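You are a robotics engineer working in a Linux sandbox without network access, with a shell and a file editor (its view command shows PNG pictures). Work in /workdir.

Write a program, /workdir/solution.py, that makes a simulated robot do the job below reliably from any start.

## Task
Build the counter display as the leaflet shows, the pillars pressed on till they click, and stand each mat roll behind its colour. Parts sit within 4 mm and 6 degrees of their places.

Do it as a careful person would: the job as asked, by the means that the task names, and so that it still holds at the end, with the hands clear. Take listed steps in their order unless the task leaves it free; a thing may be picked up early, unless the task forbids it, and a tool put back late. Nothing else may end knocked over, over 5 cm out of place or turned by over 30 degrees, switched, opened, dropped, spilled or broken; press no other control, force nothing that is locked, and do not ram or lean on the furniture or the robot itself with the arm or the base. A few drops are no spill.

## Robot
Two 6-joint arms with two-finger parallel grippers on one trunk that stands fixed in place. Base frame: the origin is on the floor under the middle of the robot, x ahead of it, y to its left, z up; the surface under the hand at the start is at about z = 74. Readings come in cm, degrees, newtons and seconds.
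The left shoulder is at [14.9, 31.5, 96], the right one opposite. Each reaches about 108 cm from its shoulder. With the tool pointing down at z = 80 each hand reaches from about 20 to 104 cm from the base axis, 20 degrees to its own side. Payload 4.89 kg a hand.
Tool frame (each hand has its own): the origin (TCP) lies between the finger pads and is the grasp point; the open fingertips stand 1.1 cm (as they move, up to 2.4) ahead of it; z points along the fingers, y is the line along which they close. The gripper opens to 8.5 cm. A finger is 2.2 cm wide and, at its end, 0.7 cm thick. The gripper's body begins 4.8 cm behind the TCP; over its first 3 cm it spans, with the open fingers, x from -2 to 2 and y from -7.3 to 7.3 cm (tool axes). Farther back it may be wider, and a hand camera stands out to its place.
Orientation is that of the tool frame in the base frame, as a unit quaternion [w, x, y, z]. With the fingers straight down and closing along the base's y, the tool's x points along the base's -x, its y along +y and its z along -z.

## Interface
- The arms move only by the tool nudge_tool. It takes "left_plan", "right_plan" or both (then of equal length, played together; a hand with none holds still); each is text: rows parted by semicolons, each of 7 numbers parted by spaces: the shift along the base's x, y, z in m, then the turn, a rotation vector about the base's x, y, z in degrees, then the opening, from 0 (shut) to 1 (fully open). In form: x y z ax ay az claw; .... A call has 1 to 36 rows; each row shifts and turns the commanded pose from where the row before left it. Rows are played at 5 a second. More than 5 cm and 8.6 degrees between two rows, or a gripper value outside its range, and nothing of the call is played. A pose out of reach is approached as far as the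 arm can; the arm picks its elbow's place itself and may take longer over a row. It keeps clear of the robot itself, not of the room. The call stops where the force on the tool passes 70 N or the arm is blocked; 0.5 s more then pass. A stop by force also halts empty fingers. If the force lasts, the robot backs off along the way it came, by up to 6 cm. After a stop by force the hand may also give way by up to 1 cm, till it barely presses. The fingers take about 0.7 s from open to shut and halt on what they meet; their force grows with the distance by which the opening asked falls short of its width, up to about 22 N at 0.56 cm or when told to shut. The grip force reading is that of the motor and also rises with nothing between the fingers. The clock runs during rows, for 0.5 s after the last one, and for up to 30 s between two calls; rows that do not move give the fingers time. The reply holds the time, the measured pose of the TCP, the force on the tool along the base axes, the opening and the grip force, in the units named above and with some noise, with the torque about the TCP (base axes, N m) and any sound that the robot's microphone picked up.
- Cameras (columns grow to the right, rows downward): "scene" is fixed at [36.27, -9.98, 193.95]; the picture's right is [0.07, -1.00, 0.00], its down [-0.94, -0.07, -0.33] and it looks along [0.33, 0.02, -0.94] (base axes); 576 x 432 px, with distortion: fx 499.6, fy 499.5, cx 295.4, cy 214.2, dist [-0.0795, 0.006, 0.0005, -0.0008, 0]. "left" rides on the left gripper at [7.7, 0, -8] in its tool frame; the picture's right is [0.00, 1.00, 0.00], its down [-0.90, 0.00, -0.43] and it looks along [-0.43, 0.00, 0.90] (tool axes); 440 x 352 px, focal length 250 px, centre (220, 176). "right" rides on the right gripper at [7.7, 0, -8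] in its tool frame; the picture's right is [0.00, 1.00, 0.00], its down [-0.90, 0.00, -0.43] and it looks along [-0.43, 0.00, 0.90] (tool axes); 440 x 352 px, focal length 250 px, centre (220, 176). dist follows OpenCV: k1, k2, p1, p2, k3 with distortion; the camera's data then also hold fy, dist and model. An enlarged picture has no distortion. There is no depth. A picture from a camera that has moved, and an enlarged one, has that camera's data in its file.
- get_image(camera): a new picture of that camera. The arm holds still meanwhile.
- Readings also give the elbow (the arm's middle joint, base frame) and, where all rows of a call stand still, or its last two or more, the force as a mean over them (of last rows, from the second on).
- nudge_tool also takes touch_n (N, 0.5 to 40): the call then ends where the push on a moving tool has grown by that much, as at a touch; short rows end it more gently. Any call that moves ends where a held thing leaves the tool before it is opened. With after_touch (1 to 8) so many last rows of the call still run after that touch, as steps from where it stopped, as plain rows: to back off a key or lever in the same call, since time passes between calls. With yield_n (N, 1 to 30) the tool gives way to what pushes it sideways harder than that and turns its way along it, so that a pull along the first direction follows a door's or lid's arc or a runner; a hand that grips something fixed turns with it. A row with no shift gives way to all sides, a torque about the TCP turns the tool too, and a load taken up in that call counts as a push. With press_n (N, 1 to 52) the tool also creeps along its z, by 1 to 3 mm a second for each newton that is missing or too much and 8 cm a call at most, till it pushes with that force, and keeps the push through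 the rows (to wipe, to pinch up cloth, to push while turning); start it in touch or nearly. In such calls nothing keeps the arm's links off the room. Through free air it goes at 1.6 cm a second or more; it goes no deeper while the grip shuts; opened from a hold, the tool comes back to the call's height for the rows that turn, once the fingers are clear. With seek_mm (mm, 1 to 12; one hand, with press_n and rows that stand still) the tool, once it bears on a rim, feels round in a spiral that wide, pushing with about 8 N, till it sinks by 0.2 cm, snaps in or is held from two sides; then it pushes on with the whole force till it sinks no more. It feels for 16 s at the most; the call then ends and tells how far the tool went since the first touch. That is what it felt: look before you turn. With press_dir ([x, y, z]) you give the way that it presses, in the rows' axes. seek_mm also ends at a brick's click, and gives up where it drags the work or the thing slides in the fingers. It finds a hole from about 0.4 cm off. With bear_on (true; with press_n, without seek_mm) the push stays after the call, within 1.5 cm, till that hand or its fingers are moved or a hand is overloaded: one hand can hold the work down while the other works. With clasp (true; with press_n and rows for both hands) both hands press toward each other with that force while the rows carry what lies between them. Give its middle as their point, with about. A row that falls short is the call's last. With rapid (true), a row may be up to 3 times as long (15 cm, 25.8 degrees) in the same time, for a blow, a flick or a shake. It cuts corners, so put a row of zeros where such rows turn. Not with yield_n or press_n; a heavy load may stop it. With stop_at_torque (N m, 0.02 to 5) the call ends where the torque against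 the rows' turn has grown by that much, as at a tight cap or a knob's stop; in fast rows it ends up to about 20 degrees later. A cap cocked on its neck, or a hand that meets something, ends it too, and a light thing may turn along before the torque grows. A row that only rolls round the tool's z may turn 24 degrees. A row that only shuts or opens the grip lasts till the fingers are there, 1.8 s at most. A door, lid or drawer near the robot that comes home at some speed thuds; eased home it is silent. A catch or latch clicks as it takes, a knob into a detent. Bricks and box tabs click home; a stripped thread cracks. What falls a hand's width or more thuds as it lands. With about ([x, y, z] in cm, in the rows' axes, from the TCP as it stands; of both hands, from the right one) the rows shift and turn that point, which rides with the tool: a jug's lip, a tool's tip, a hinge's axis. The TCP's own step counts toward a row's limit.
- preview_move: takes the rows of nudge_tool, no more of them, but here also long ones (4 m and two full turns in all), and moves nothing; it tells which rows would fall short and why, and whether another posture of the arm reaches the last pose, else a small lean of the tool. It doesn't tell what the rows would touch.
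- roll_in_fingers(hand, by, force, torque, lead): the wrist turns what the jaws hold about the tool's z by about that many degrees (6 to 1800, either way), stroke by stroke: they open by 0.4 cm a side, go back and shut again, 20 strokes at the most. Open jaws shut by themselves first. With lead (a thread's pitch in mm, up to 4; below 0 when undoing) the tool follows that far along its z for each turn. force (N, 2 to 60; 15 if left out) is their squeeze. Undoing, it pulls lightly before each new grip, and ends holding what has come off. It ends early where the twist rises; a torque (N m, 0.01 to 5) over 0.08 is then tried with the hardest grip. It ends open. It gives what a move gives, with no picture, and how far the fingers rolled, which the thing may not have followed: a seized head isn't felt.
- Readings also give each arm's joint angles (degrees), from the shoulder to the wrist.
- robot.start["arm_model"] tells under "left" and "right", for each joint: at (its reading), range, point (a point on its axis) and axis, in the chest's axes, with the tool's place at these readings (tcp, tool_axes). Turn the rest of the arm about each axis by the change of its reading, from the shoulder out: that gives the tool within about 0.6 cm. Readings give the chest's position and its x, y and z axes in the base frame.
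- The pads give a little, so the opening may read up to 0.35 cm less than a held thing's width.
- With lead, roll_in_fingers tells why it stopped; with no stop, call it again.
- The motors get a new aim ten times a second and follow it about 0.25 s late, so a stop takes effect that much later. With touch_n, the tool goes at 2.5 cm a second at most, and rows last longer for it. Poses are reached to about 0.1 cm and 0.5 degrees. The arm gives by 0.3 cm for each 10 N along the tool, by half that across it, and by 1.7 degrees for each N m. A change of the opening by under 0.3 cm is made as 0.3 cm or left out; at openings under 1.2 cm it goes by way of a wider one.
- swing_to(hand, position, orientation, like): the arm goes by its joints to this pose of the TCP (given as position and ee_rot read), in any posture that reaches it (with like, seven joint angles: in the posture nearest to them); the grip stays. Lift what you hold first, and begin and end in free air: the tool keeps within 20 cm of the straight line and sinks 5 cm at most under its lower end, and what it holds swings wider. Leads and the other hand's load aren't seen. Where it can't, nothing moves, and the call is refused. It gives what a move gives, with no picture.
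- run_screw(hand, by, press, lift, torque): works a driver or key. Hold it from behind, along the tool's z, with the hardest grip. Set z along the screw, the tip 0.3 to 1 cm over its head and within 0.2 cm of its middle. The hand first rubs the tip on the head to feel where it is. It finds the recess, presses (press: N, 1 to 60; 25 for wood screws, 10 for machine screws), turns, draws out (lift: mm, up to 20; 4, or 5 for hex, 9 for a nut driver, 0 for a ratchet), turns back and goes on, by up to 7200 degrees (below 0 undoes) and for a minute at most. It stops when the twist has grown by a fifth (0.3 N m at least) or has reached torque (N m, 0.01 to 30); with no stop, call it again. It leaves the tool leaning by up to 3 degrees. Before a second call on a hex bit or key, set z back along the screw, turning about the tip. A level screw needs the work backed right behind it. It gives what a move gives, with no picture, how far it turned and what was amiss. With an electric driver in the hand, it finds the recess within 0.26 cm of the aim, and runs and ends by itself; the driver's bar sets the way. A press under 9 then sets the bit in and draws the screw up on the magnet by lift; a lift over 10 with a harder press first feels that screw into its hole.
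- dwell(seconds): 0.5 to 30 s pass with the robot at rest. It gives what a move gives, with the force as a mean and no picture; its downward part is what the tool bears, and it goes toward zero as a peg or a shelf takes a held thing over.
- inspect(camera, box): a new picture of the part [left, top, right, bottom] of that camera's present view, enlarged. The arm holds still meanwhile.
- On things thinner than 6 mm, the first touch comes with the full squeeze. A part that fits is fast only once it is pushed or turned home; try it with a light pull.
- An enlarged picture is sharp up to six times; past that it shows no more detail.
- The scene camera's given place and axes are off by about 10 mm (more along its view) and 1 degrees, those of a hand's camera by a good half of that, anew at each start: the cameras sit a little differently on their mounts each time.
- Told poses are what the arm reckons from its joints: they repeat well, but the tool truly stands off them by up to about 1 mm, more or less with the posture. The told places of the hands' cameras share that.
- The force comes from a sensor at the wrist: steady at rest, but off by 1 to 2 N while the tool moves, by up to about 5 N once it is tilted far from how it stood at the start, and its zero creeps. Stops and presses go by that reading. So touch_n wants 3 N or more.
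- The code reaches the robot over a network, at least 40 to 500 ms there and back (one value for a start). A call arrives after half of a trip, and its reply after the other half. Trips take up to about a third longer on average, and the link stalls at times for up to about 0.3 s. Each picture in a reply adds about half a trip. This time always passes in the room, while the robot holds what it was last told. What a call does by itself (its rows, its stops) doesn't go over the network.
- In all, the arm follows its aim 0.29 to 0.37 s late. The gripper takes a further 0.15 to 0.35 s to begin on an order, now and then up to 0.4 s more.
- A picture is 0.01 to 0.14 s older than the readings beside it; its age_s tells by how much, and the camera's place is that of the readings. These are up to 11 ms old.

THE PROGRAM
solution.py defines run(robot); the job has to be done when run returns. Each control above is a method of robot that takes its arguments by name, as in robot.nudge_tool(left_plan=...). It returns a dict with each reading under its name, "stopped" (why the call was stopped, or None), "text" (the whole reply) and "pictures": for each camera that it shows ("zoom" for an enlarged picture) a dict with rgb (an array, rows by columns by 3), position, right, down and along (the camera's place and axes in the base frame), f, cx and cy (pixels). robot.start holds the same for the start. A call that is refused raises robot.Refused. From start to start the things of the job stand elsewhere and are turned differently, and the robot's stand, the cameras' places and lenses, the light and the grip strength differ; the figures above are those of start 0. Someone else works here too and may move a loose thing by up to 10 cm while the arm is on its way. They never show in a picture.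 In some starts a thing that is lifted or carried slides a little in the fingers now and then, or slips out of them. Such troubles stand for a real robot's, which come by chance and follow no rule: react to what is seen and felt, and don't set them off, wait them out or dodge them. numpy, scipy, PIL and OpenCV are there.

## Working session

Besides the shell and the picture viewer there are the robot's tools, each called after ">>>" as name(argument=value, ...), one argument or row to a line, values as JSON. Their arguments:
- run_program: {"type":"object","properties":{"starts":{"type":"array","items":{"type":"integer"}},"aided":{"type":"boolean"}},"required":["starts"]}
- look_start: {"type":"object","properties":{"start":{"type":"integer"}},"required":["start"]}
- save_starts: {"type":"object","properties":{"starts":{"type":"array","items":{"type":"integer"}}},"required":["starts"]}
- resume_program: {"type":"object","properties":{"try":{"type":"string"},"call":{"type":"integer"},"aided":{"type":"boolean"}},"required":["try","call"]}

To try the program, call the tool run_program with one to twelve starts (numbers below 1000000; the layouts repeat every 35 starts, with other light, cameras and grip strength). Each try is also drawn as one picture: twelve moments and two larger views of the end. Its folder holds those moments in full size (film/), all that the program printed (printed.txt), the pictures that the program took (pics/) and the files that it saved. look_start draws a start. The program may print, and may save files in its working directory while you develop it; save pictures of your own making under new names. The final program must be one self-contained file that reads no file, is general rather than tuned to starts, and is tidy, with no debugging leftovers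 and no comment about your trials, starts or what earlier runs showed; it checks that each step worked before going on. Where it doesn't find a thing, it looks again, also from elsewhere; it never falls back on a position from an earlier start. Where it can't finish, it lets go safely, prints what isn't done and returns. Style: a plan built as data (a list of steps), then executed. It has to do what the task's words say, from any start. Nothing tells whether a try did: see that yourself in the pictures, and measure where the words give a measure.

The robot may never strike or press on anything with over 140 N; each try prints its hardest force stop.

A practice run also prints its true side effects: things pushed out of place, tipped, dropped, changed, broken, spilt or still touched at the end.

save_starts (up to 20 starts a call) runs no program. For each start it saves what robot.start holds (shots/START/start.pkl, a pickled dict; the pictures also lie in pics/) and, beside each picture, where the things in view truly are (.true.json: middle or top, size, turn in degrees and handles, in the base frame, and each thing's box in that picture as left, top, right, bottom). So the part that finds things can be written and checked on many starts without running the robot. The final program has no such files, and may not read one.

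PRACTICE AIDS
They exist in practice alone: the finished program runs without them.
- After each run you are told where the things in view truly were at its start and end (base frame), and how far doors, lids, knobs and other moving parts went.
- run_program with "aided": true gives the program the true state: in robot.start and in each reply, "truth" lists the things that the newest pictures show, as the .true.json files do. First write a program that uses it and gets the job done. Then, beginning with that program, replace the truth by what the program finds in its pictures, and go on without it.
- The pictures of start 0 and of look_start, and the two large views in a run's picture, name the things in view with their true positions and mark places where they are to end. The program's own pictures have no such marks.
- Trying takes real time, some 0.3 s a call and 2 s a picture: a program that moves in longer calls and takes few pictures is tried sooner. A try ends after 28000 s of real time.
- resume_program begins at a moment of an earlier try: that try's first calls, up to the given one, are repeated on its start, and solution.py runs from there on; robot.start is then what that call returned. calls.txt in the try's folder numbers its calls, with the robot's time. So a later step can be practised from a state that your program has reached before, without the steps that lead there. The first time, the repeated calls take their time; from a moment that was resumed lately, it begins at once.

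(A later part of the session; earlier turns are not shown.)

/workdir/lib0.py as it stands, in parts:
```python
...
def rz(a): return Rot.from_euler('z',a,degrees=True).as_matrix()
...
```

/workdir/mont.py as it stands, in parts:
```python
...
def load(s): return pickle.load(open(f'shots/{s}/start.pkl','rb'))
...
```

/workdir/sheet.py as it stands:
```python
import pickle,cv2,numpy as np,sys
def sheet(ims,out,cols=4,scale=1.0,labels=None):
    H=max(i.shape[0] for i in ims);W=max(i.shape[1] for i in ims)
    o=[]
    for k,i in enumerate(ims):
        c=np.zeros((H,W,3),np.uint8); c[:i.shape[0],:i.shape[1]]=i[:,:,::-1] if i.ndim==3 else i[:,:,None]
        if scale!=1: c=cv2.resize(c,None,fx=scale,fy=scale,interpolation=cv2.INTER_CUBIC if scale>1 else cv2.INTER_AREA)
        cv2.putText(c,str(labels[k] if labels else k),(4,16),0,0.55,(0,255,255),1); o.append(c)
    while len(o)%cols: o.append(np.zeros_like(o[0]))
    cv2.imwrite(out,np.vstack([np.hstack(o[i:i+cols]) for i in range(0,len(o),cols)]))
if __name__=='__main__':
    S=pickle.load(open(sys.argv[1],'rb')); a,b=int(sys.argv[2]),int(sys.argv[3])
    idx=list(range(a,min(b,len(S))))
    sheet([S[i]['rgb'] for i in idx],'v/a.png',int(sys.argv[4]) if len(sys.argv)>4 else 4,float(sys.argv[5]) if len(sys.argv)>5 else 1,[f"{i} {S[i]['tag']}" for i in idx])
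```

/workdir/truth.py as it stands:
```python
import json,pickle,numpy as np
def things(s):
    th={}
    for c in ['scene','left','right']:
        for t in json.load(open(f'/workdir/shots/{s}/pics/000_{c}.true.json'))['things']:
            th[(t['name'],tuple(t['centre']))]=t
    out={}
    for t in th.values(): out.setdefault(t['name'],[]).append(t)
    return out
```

View /workdir/v/a.png

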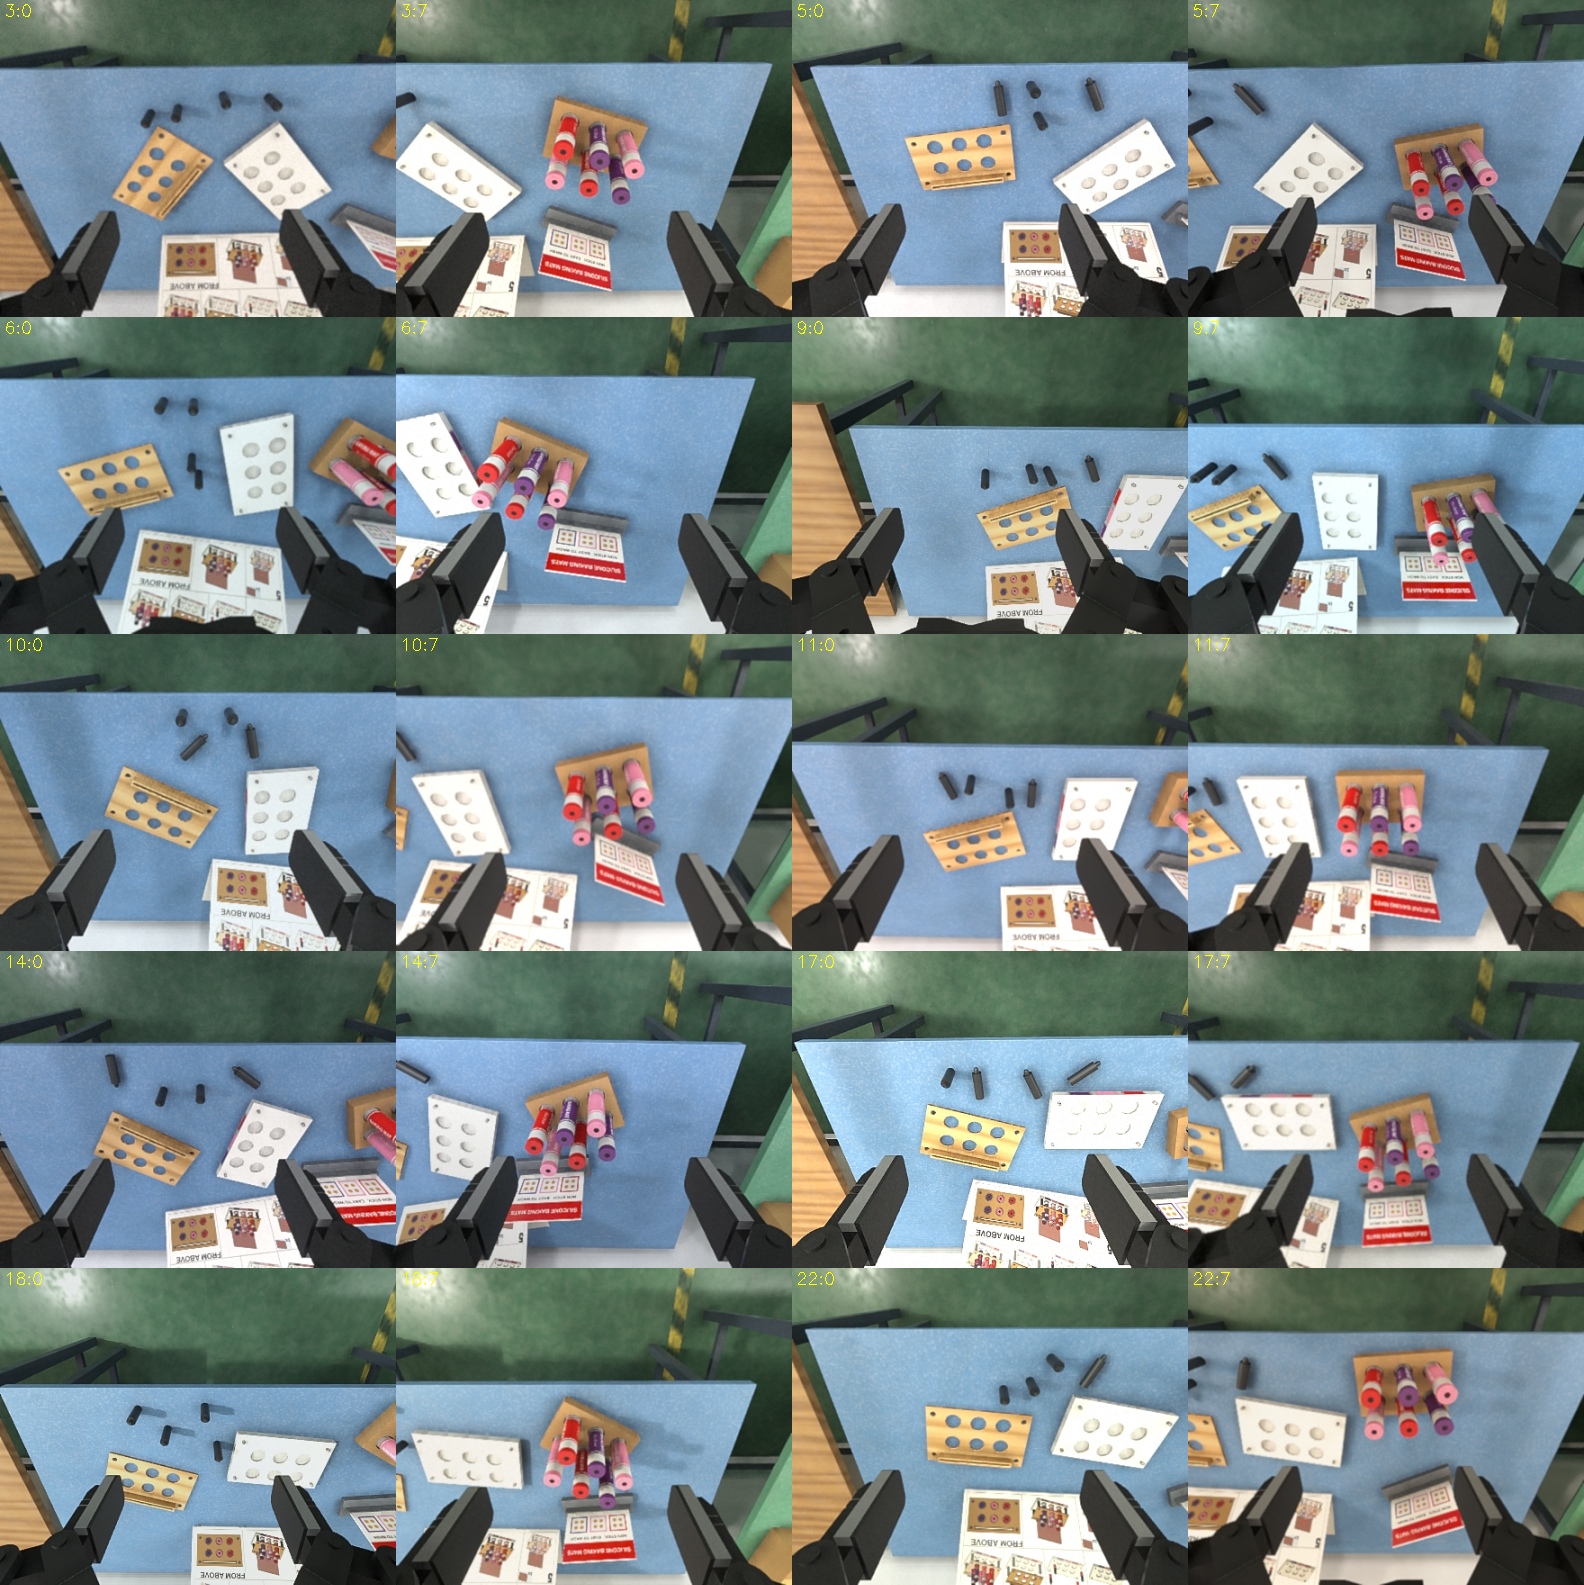

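```bash
cd /workdir && cat > col0.py <<'E'
import pickle,numpy as np,cv2
from sheet import sheet
np.set_printoptions(precision=2,suppress=True,linewidth=170)
ims=[];lab=[]
for s in (1,2,3,5,6,9,10,11,14,17,18,22):
    S=pickle.load(open(f'runs/008_start{s}/shots.pkl','rb'))
    o=[]
    for p in S:
        im=cv2.GaussianBlur(p['rgb'].astype(np.float32),(0,0),1)
        r,g,b=im.transpose(2,0,1)
        m=(b>r*1.25)&(b>g*1.1)&(g>r*1.08)&(b>90)
        o.append(np.median(im[m],0).astype(int).tolist())
    print(s,o[0],o[2],o[4],o[6],'|',o[7],o[9],o[11], S[0]['f'],S[7]['f'],S[0]['cx'],S[0]['cy'])
for s in (1,17,6):
    S=pickle.load(open(f'runs/008_start{s}/shots.pkl','rb'))
    for i in (3,4,5,6,10,11): ims.append(S[i]['rgb']); lab.append(f'{s}:{i}')
sheet(ims,'v/a.png',3,1,lab)
print({k:v for k,v in S[0].items() if k not in('rgb','truth')})
E
python3 col0.py
```

```text
1 [104, 136, 170] [106, 135, 167] [96, 127, 160] [96, 125, 156] | [106, 138, 171] [105, 133, 164] [106, 133, 161] 250.5 250.5 220.0 176.0
2 [130, 159, 189] [133, 160, 190] [100, 123, 148] [121, 146, 173] | [126, 156, 185] [120, 149, 176] [109, 136, 163] 250.5 250.5 220.0 176.0
3 [115, 145, 174] [107, 134, 160] [96, 122, 147] [105, 131, 157] | [129, 160, 187] [127, 158, 184] [109, 135, 158] 250.5 250.5 220.0 176.0
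5 [132, 165, 199] [109, 136, 164] [102, 127, 156] [115, 142, 172] | [113, 143, 172] [107, 134, 160] [91, 115, 139] 250.5 250.5 220.0 176.0
6 [107, 146, 181] [89, 120, 148] [87, 119, 148] [87, 119, 148] | [125, 162, 198] [152, 193, 232] [117, 151, 183] 250.5 250.5 220.0 176.0
9 [131, 165, 194] [140, 173, 203] [89, 116, 138] [101, 129, 152] | [118, 162, 199] [122, 167, 205] [105, 143, 175] 250.5 250.5 220.0 176.0
10 [113, 149, 185] [115, 152, 187] [86, 115, 145] [99, 131, 161] | [131, 162, 194] [120, 148, 175] [99, 125, 151] 250.5 250.5 220.0 176.0
11 [139, 166, 198] [114, 138, 165] [111, 133, 160] [92, 111, 134] | [130, 158, 186] [105, 128, 151] [118, 143, 167] 250.5 250.5 220.0 176.0
14 [109, 140, 177] [96, 122, 153] [76, 98, 127] [92, 118, 150] | [118, 151, 189] [125, 158, 196] [100, 129, 166] 250.5 250.5 220.0 176.0
17 [157, 200, 232] [161, 204, 236] [139, 178, 207] [140, 178, 207] | [120, 150, 175] [122, 152, 175] [92, 118, 136] 250.5 250.5 220.0 176.0
18 [129, 167, 199] [129, 166, 197] [117, 154, 184] [118, 154, 184] | [137, 172, 199] [136, 169, 195] [108, 136, 157] 250.5 250.5 220.0 176.0
22 [130, 167, 193] [124, 157, 181] [109, 141, 164] [116, 148, 170] | [124, 148, 167] [114, 136, 152] [113, 136, 153] 250.5 250.5 220.0 176.0
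{'position': array([ 51.77, -24.86, 120.48]), 'right': array([ 0.,  1., -0.]), 'down': array([ 0.86, -0.  ,  0.5 ]), 'along': array([ 0.5 , -0.  , -0.86]), 'f': 250.5, 'cx': 220.0, 'cy': 176.0, 'age_s': 0.047, 'tag': 'survey', 'side': 'right', 'p': array([ 59.98, -24.98, 112.99]), 'R': array([[-1.  ,  0.  ,  0.08],
       [ 0.  ,  1.  , -0.  ],
       [-0.08, -0.  , -1.  ]]), 'q': array([ 4. ,  5.2,  0. , 87.8, 97.8, 90.4,  4.1]), 'gap': 8.51}
```

View /workdir/v/a.png

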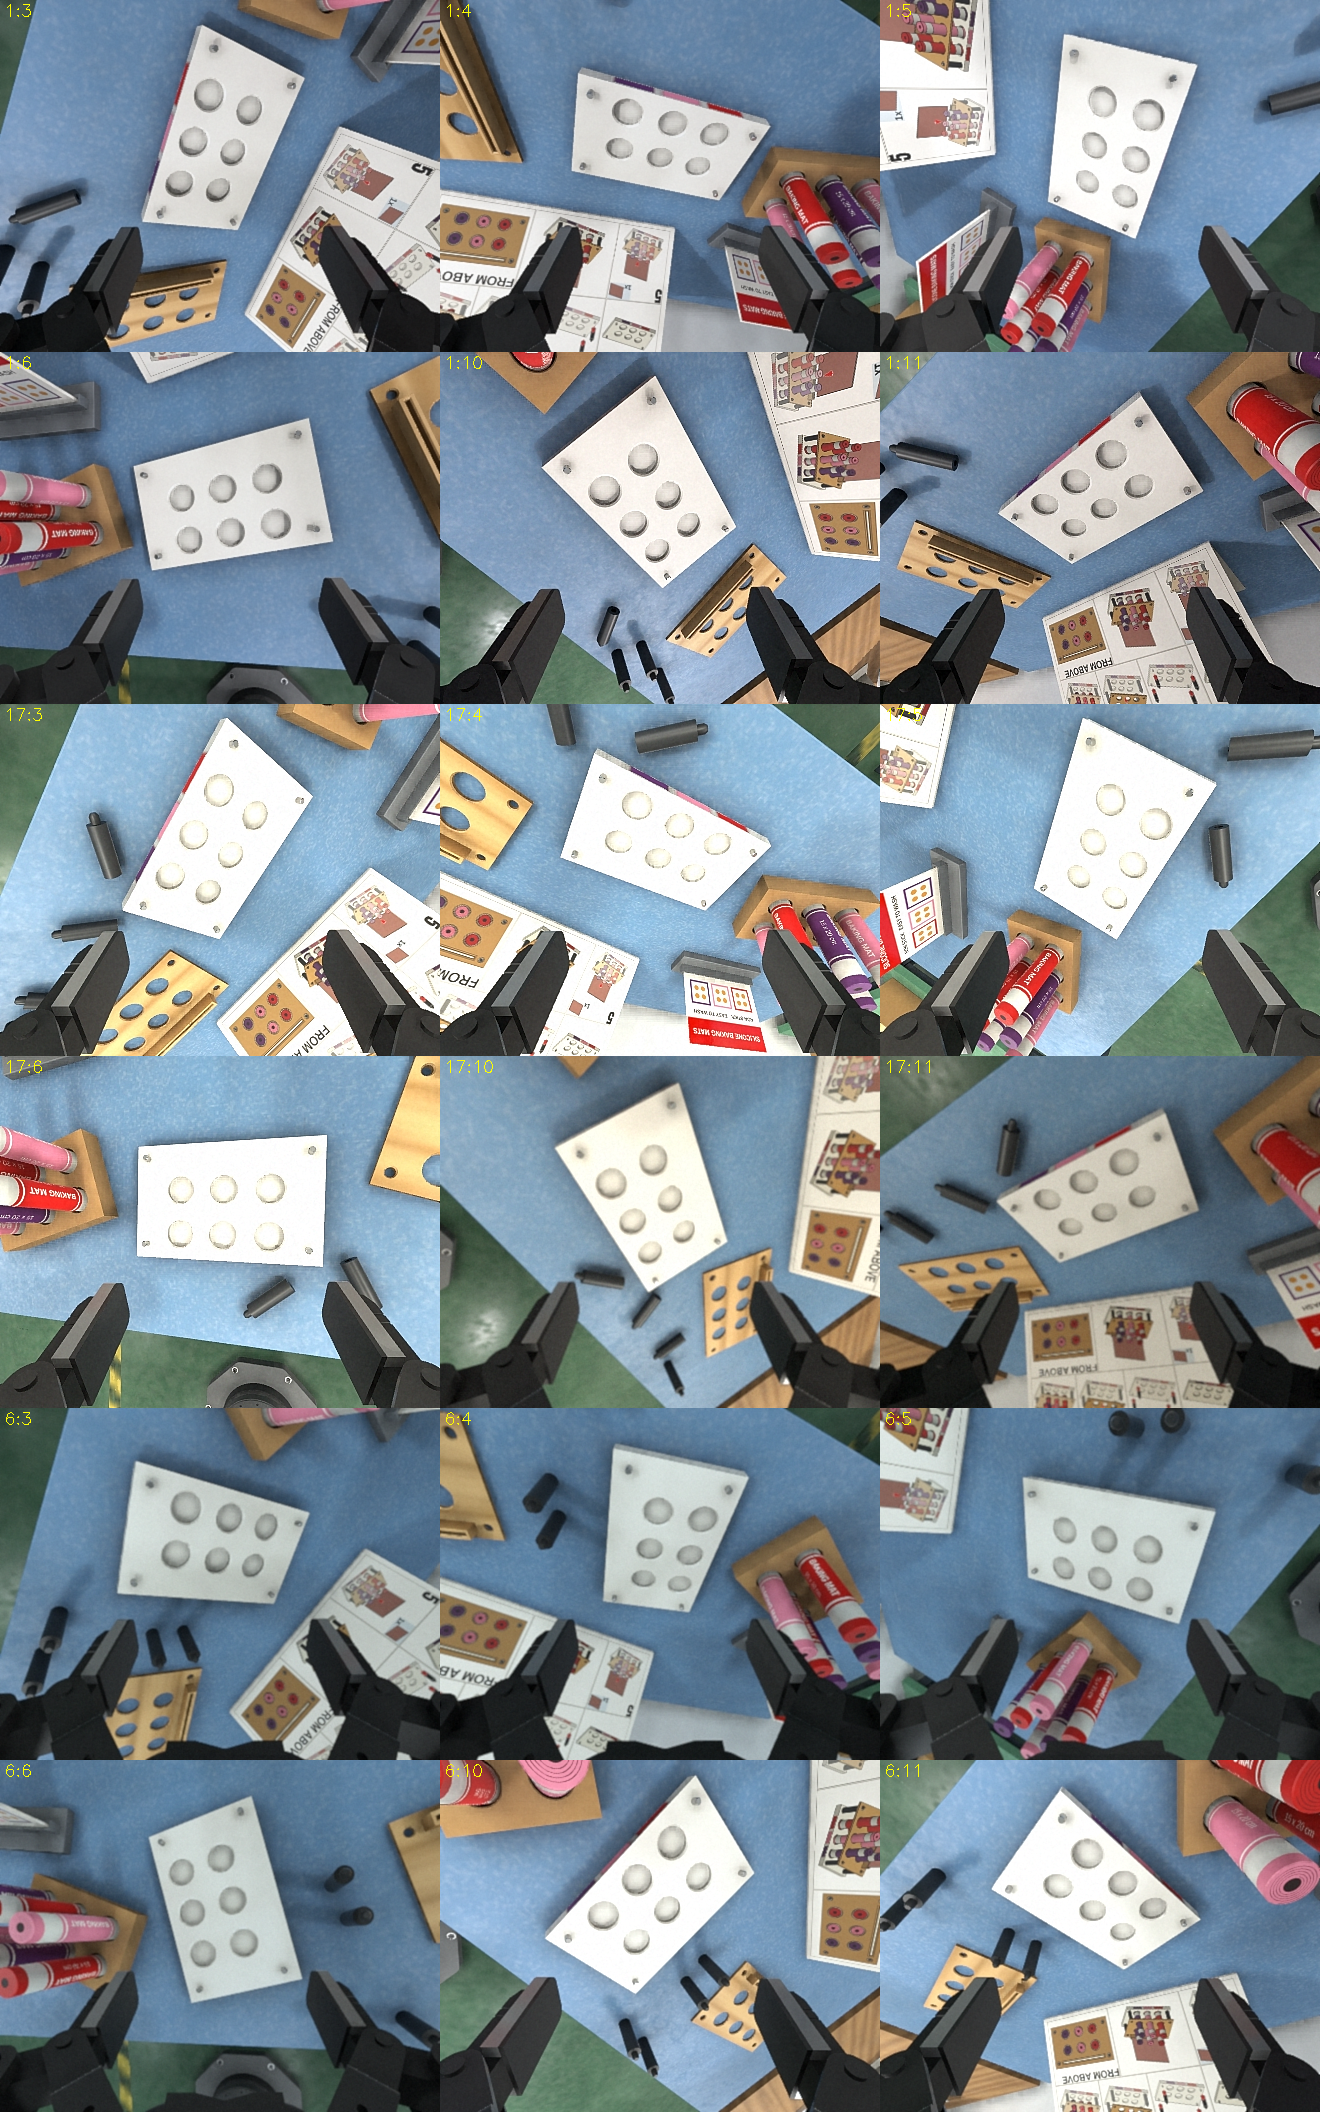

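```bash
cd /workdir && cat > col1.py <<'E'
import pickle,numpy as np,cv2
from lib0 import rz
np.set_printoptions(precision=2,suppress=True,linewidth=170)
rng=np.random.default_rng(0)
D={}
for s in (1,2,3,5,6,9,10,11,14,17,18,22):
    S=pickle.load(open(f'runs/008_start{s}/shots.pkl','rb'))
    seen={}
    for p in S:
        for t in p['truth']: seen[(t['name'],tuple(t['centre']))]=t
    for p in S:
        im=cv2.GaussianBlur(p['rgb'].astype(np.float32),(0,0),1)
        r,g,b=im.transpose(2,0,1)
        m=(b>r*1.2)&(b>g*1.07)&(g>r*1.06)&(b>80)
        im=im*np.array([120,150,180])/np.median(im[m],0)
        D.setdefault('all',[]).append(im[10:230:6,::6].reshape(-1,3))
X=np.vstack(D['all'])+4
u=np.log(X[:,0]/X[:,1]); v=np.log(X[:,2]/X[:,1]); l=np.log(X.mean(1))
def plot(a,b,ra,rb):
    W=640
    i=((a-ra[0])/(ra[1]-ra[0])*W/2).astype(int).clip(0,W//2-1); j=((rb[1]-b)/(rb[1]-rb[0])*W/2).astype(int).clip(0,W//2-1)
    n=np.zeros((W//2,W//2)); c=np.zeros((W//2,W//2,3)); np.add.at(n,(j,i),1); np.add.at(c,(j,i),X)
    c=c/np.maximum(n,1)[...,None]; c[n<3]=(255,255,200)
    o=cv2.resize(c.clip(0,255).astype(np.uint8)[:,:,::-1],None,fx=2,fy=2,interpolation=0)
    h=cv2.resize(cv2.applyColorMap((np.log1p(n)*30).clip(0,255).astype(np.uint8),cv2.COLORMAP_TURBO),None,fx=2,fy=2,interpolation=0)
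    for im in(o,h):
        for x in np.arange(-2,6,.2):
            k=int((x-ra[0])/(ra[1]-ra[0])*W); cv2.line(im,(k,0),(k,W),(128,128,128),1) if 0<=k<W else 0; cv2.putText(im,f'{x:.1f}',(k,W-5),0,.35,(0,0,255),1)
            k=int((rb[1]-x)/(rb[1]-rb[0])*W); cv2.line(im,(0,k),(W,k),(128,128,128),1) if 0<=k<W else 0; cv2.putText(im,f'{x:.1f}',(2,k),0,.35,(0,0,255),1)
    return np.vstack([o,h])
cv2.imwrite('v/a.png',np.hstack([plot(u,v,(-.8,2),(-1.2,1.2)),plot(v-u,l,(-1.6,1.2),(2.8,5.8))]))
E
python3 col1.py
```

```text
(no output)
```

View /workdir/v/a.png

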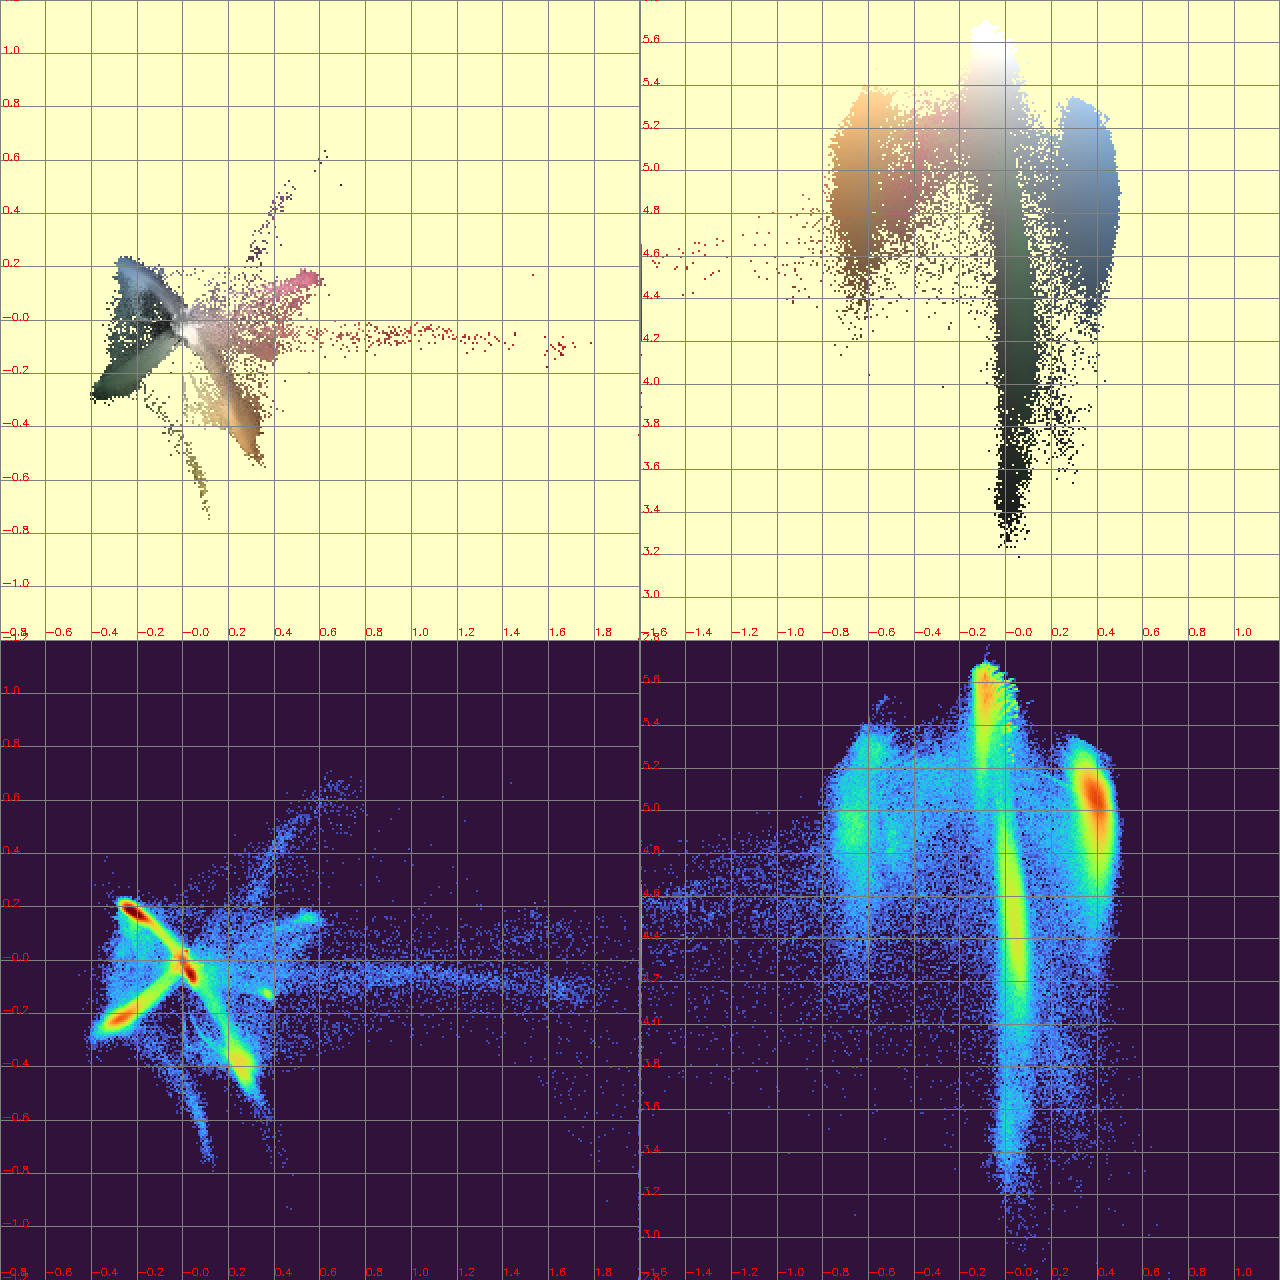

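```bash
cd /workdir && cat > ov0.py <<'E'
import pickle,numpy as np,cv2
from lib0 import rz
from sheet import sheet
from truth import things
def pr(p,P):
    R=np.column_stack([p['right'],p['down'],p['along']]); v=(np.array(P)-p['position'])@R
    return p['f']*v[...,:2]/v[...,2:]+[p['cx'],p['cy']]
S=pickle.load(open('runs/005_start0/shots.pkl','rb'))
print([(i,p['tag']) for i,p in enumerate(S)])
ims=[p['rgb'] for p in S if 'roll' in p['tag'] or 'card' in p['tag']][:6]
S=pickle.load(open('runs/008_start1/shots.pkl','rb'))
T={t['name']:t for p in S for t in p['truth']}
for i in (8,11,1):
    p=S[i]; im=p['rgb'].copy(); t=T['leaflet']
    W=lambda P:np.array(P)@rz(t['yaw']).T+[*t['centre'][:2],74]
    for a,b in (((-21,-9.65,0),(21,-9.65,0)),((-21,-9.65,0),(-21,9.65,0)),((21,-9.65,0),(21,9.65,0)),((-21,-9.65,0),(-21,0,26.5)),((21,-9.65,0),(21,0,26.5)),((21,-9.65,0),(21,9.65,26.5)),((-21,-9.65,0),(-21,9.65,26.5))):
        u=pr(p,W([a,b])).astype(int); cv2.line(im,tuple(map(int,u[0])),tuple(map(int,u[1])),(255,0,0),1)
    ims.append(im)
sheet(ims,'v/a.png',3,1)
E
python3 ov0.py
```

```text
[(0, 'deck'), (1, 'deckz'), (2, 'deckz'), (3, 'deck'), (4, 'deck'), (5, 'deck'), (6, 'deckz'), (7, 'deckz'), (8, 'base'), (9, 'base'), (10, 'base'), (11, 'basez'), (12, 'basez'), (13, 'pillar'), (14, 'pillar'), (15, 'pillar'), (16, 'pillar'), (17, 'pillar'), (18, 'pillar'), (19, 'rolls'), (20, 'rolls'), (21, 'rolls'), (22, 'card'), (23, 'cardz'), (24, 'card'), (25, 'cardz'), (26, 'card'), (27, 'cardz')]
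```

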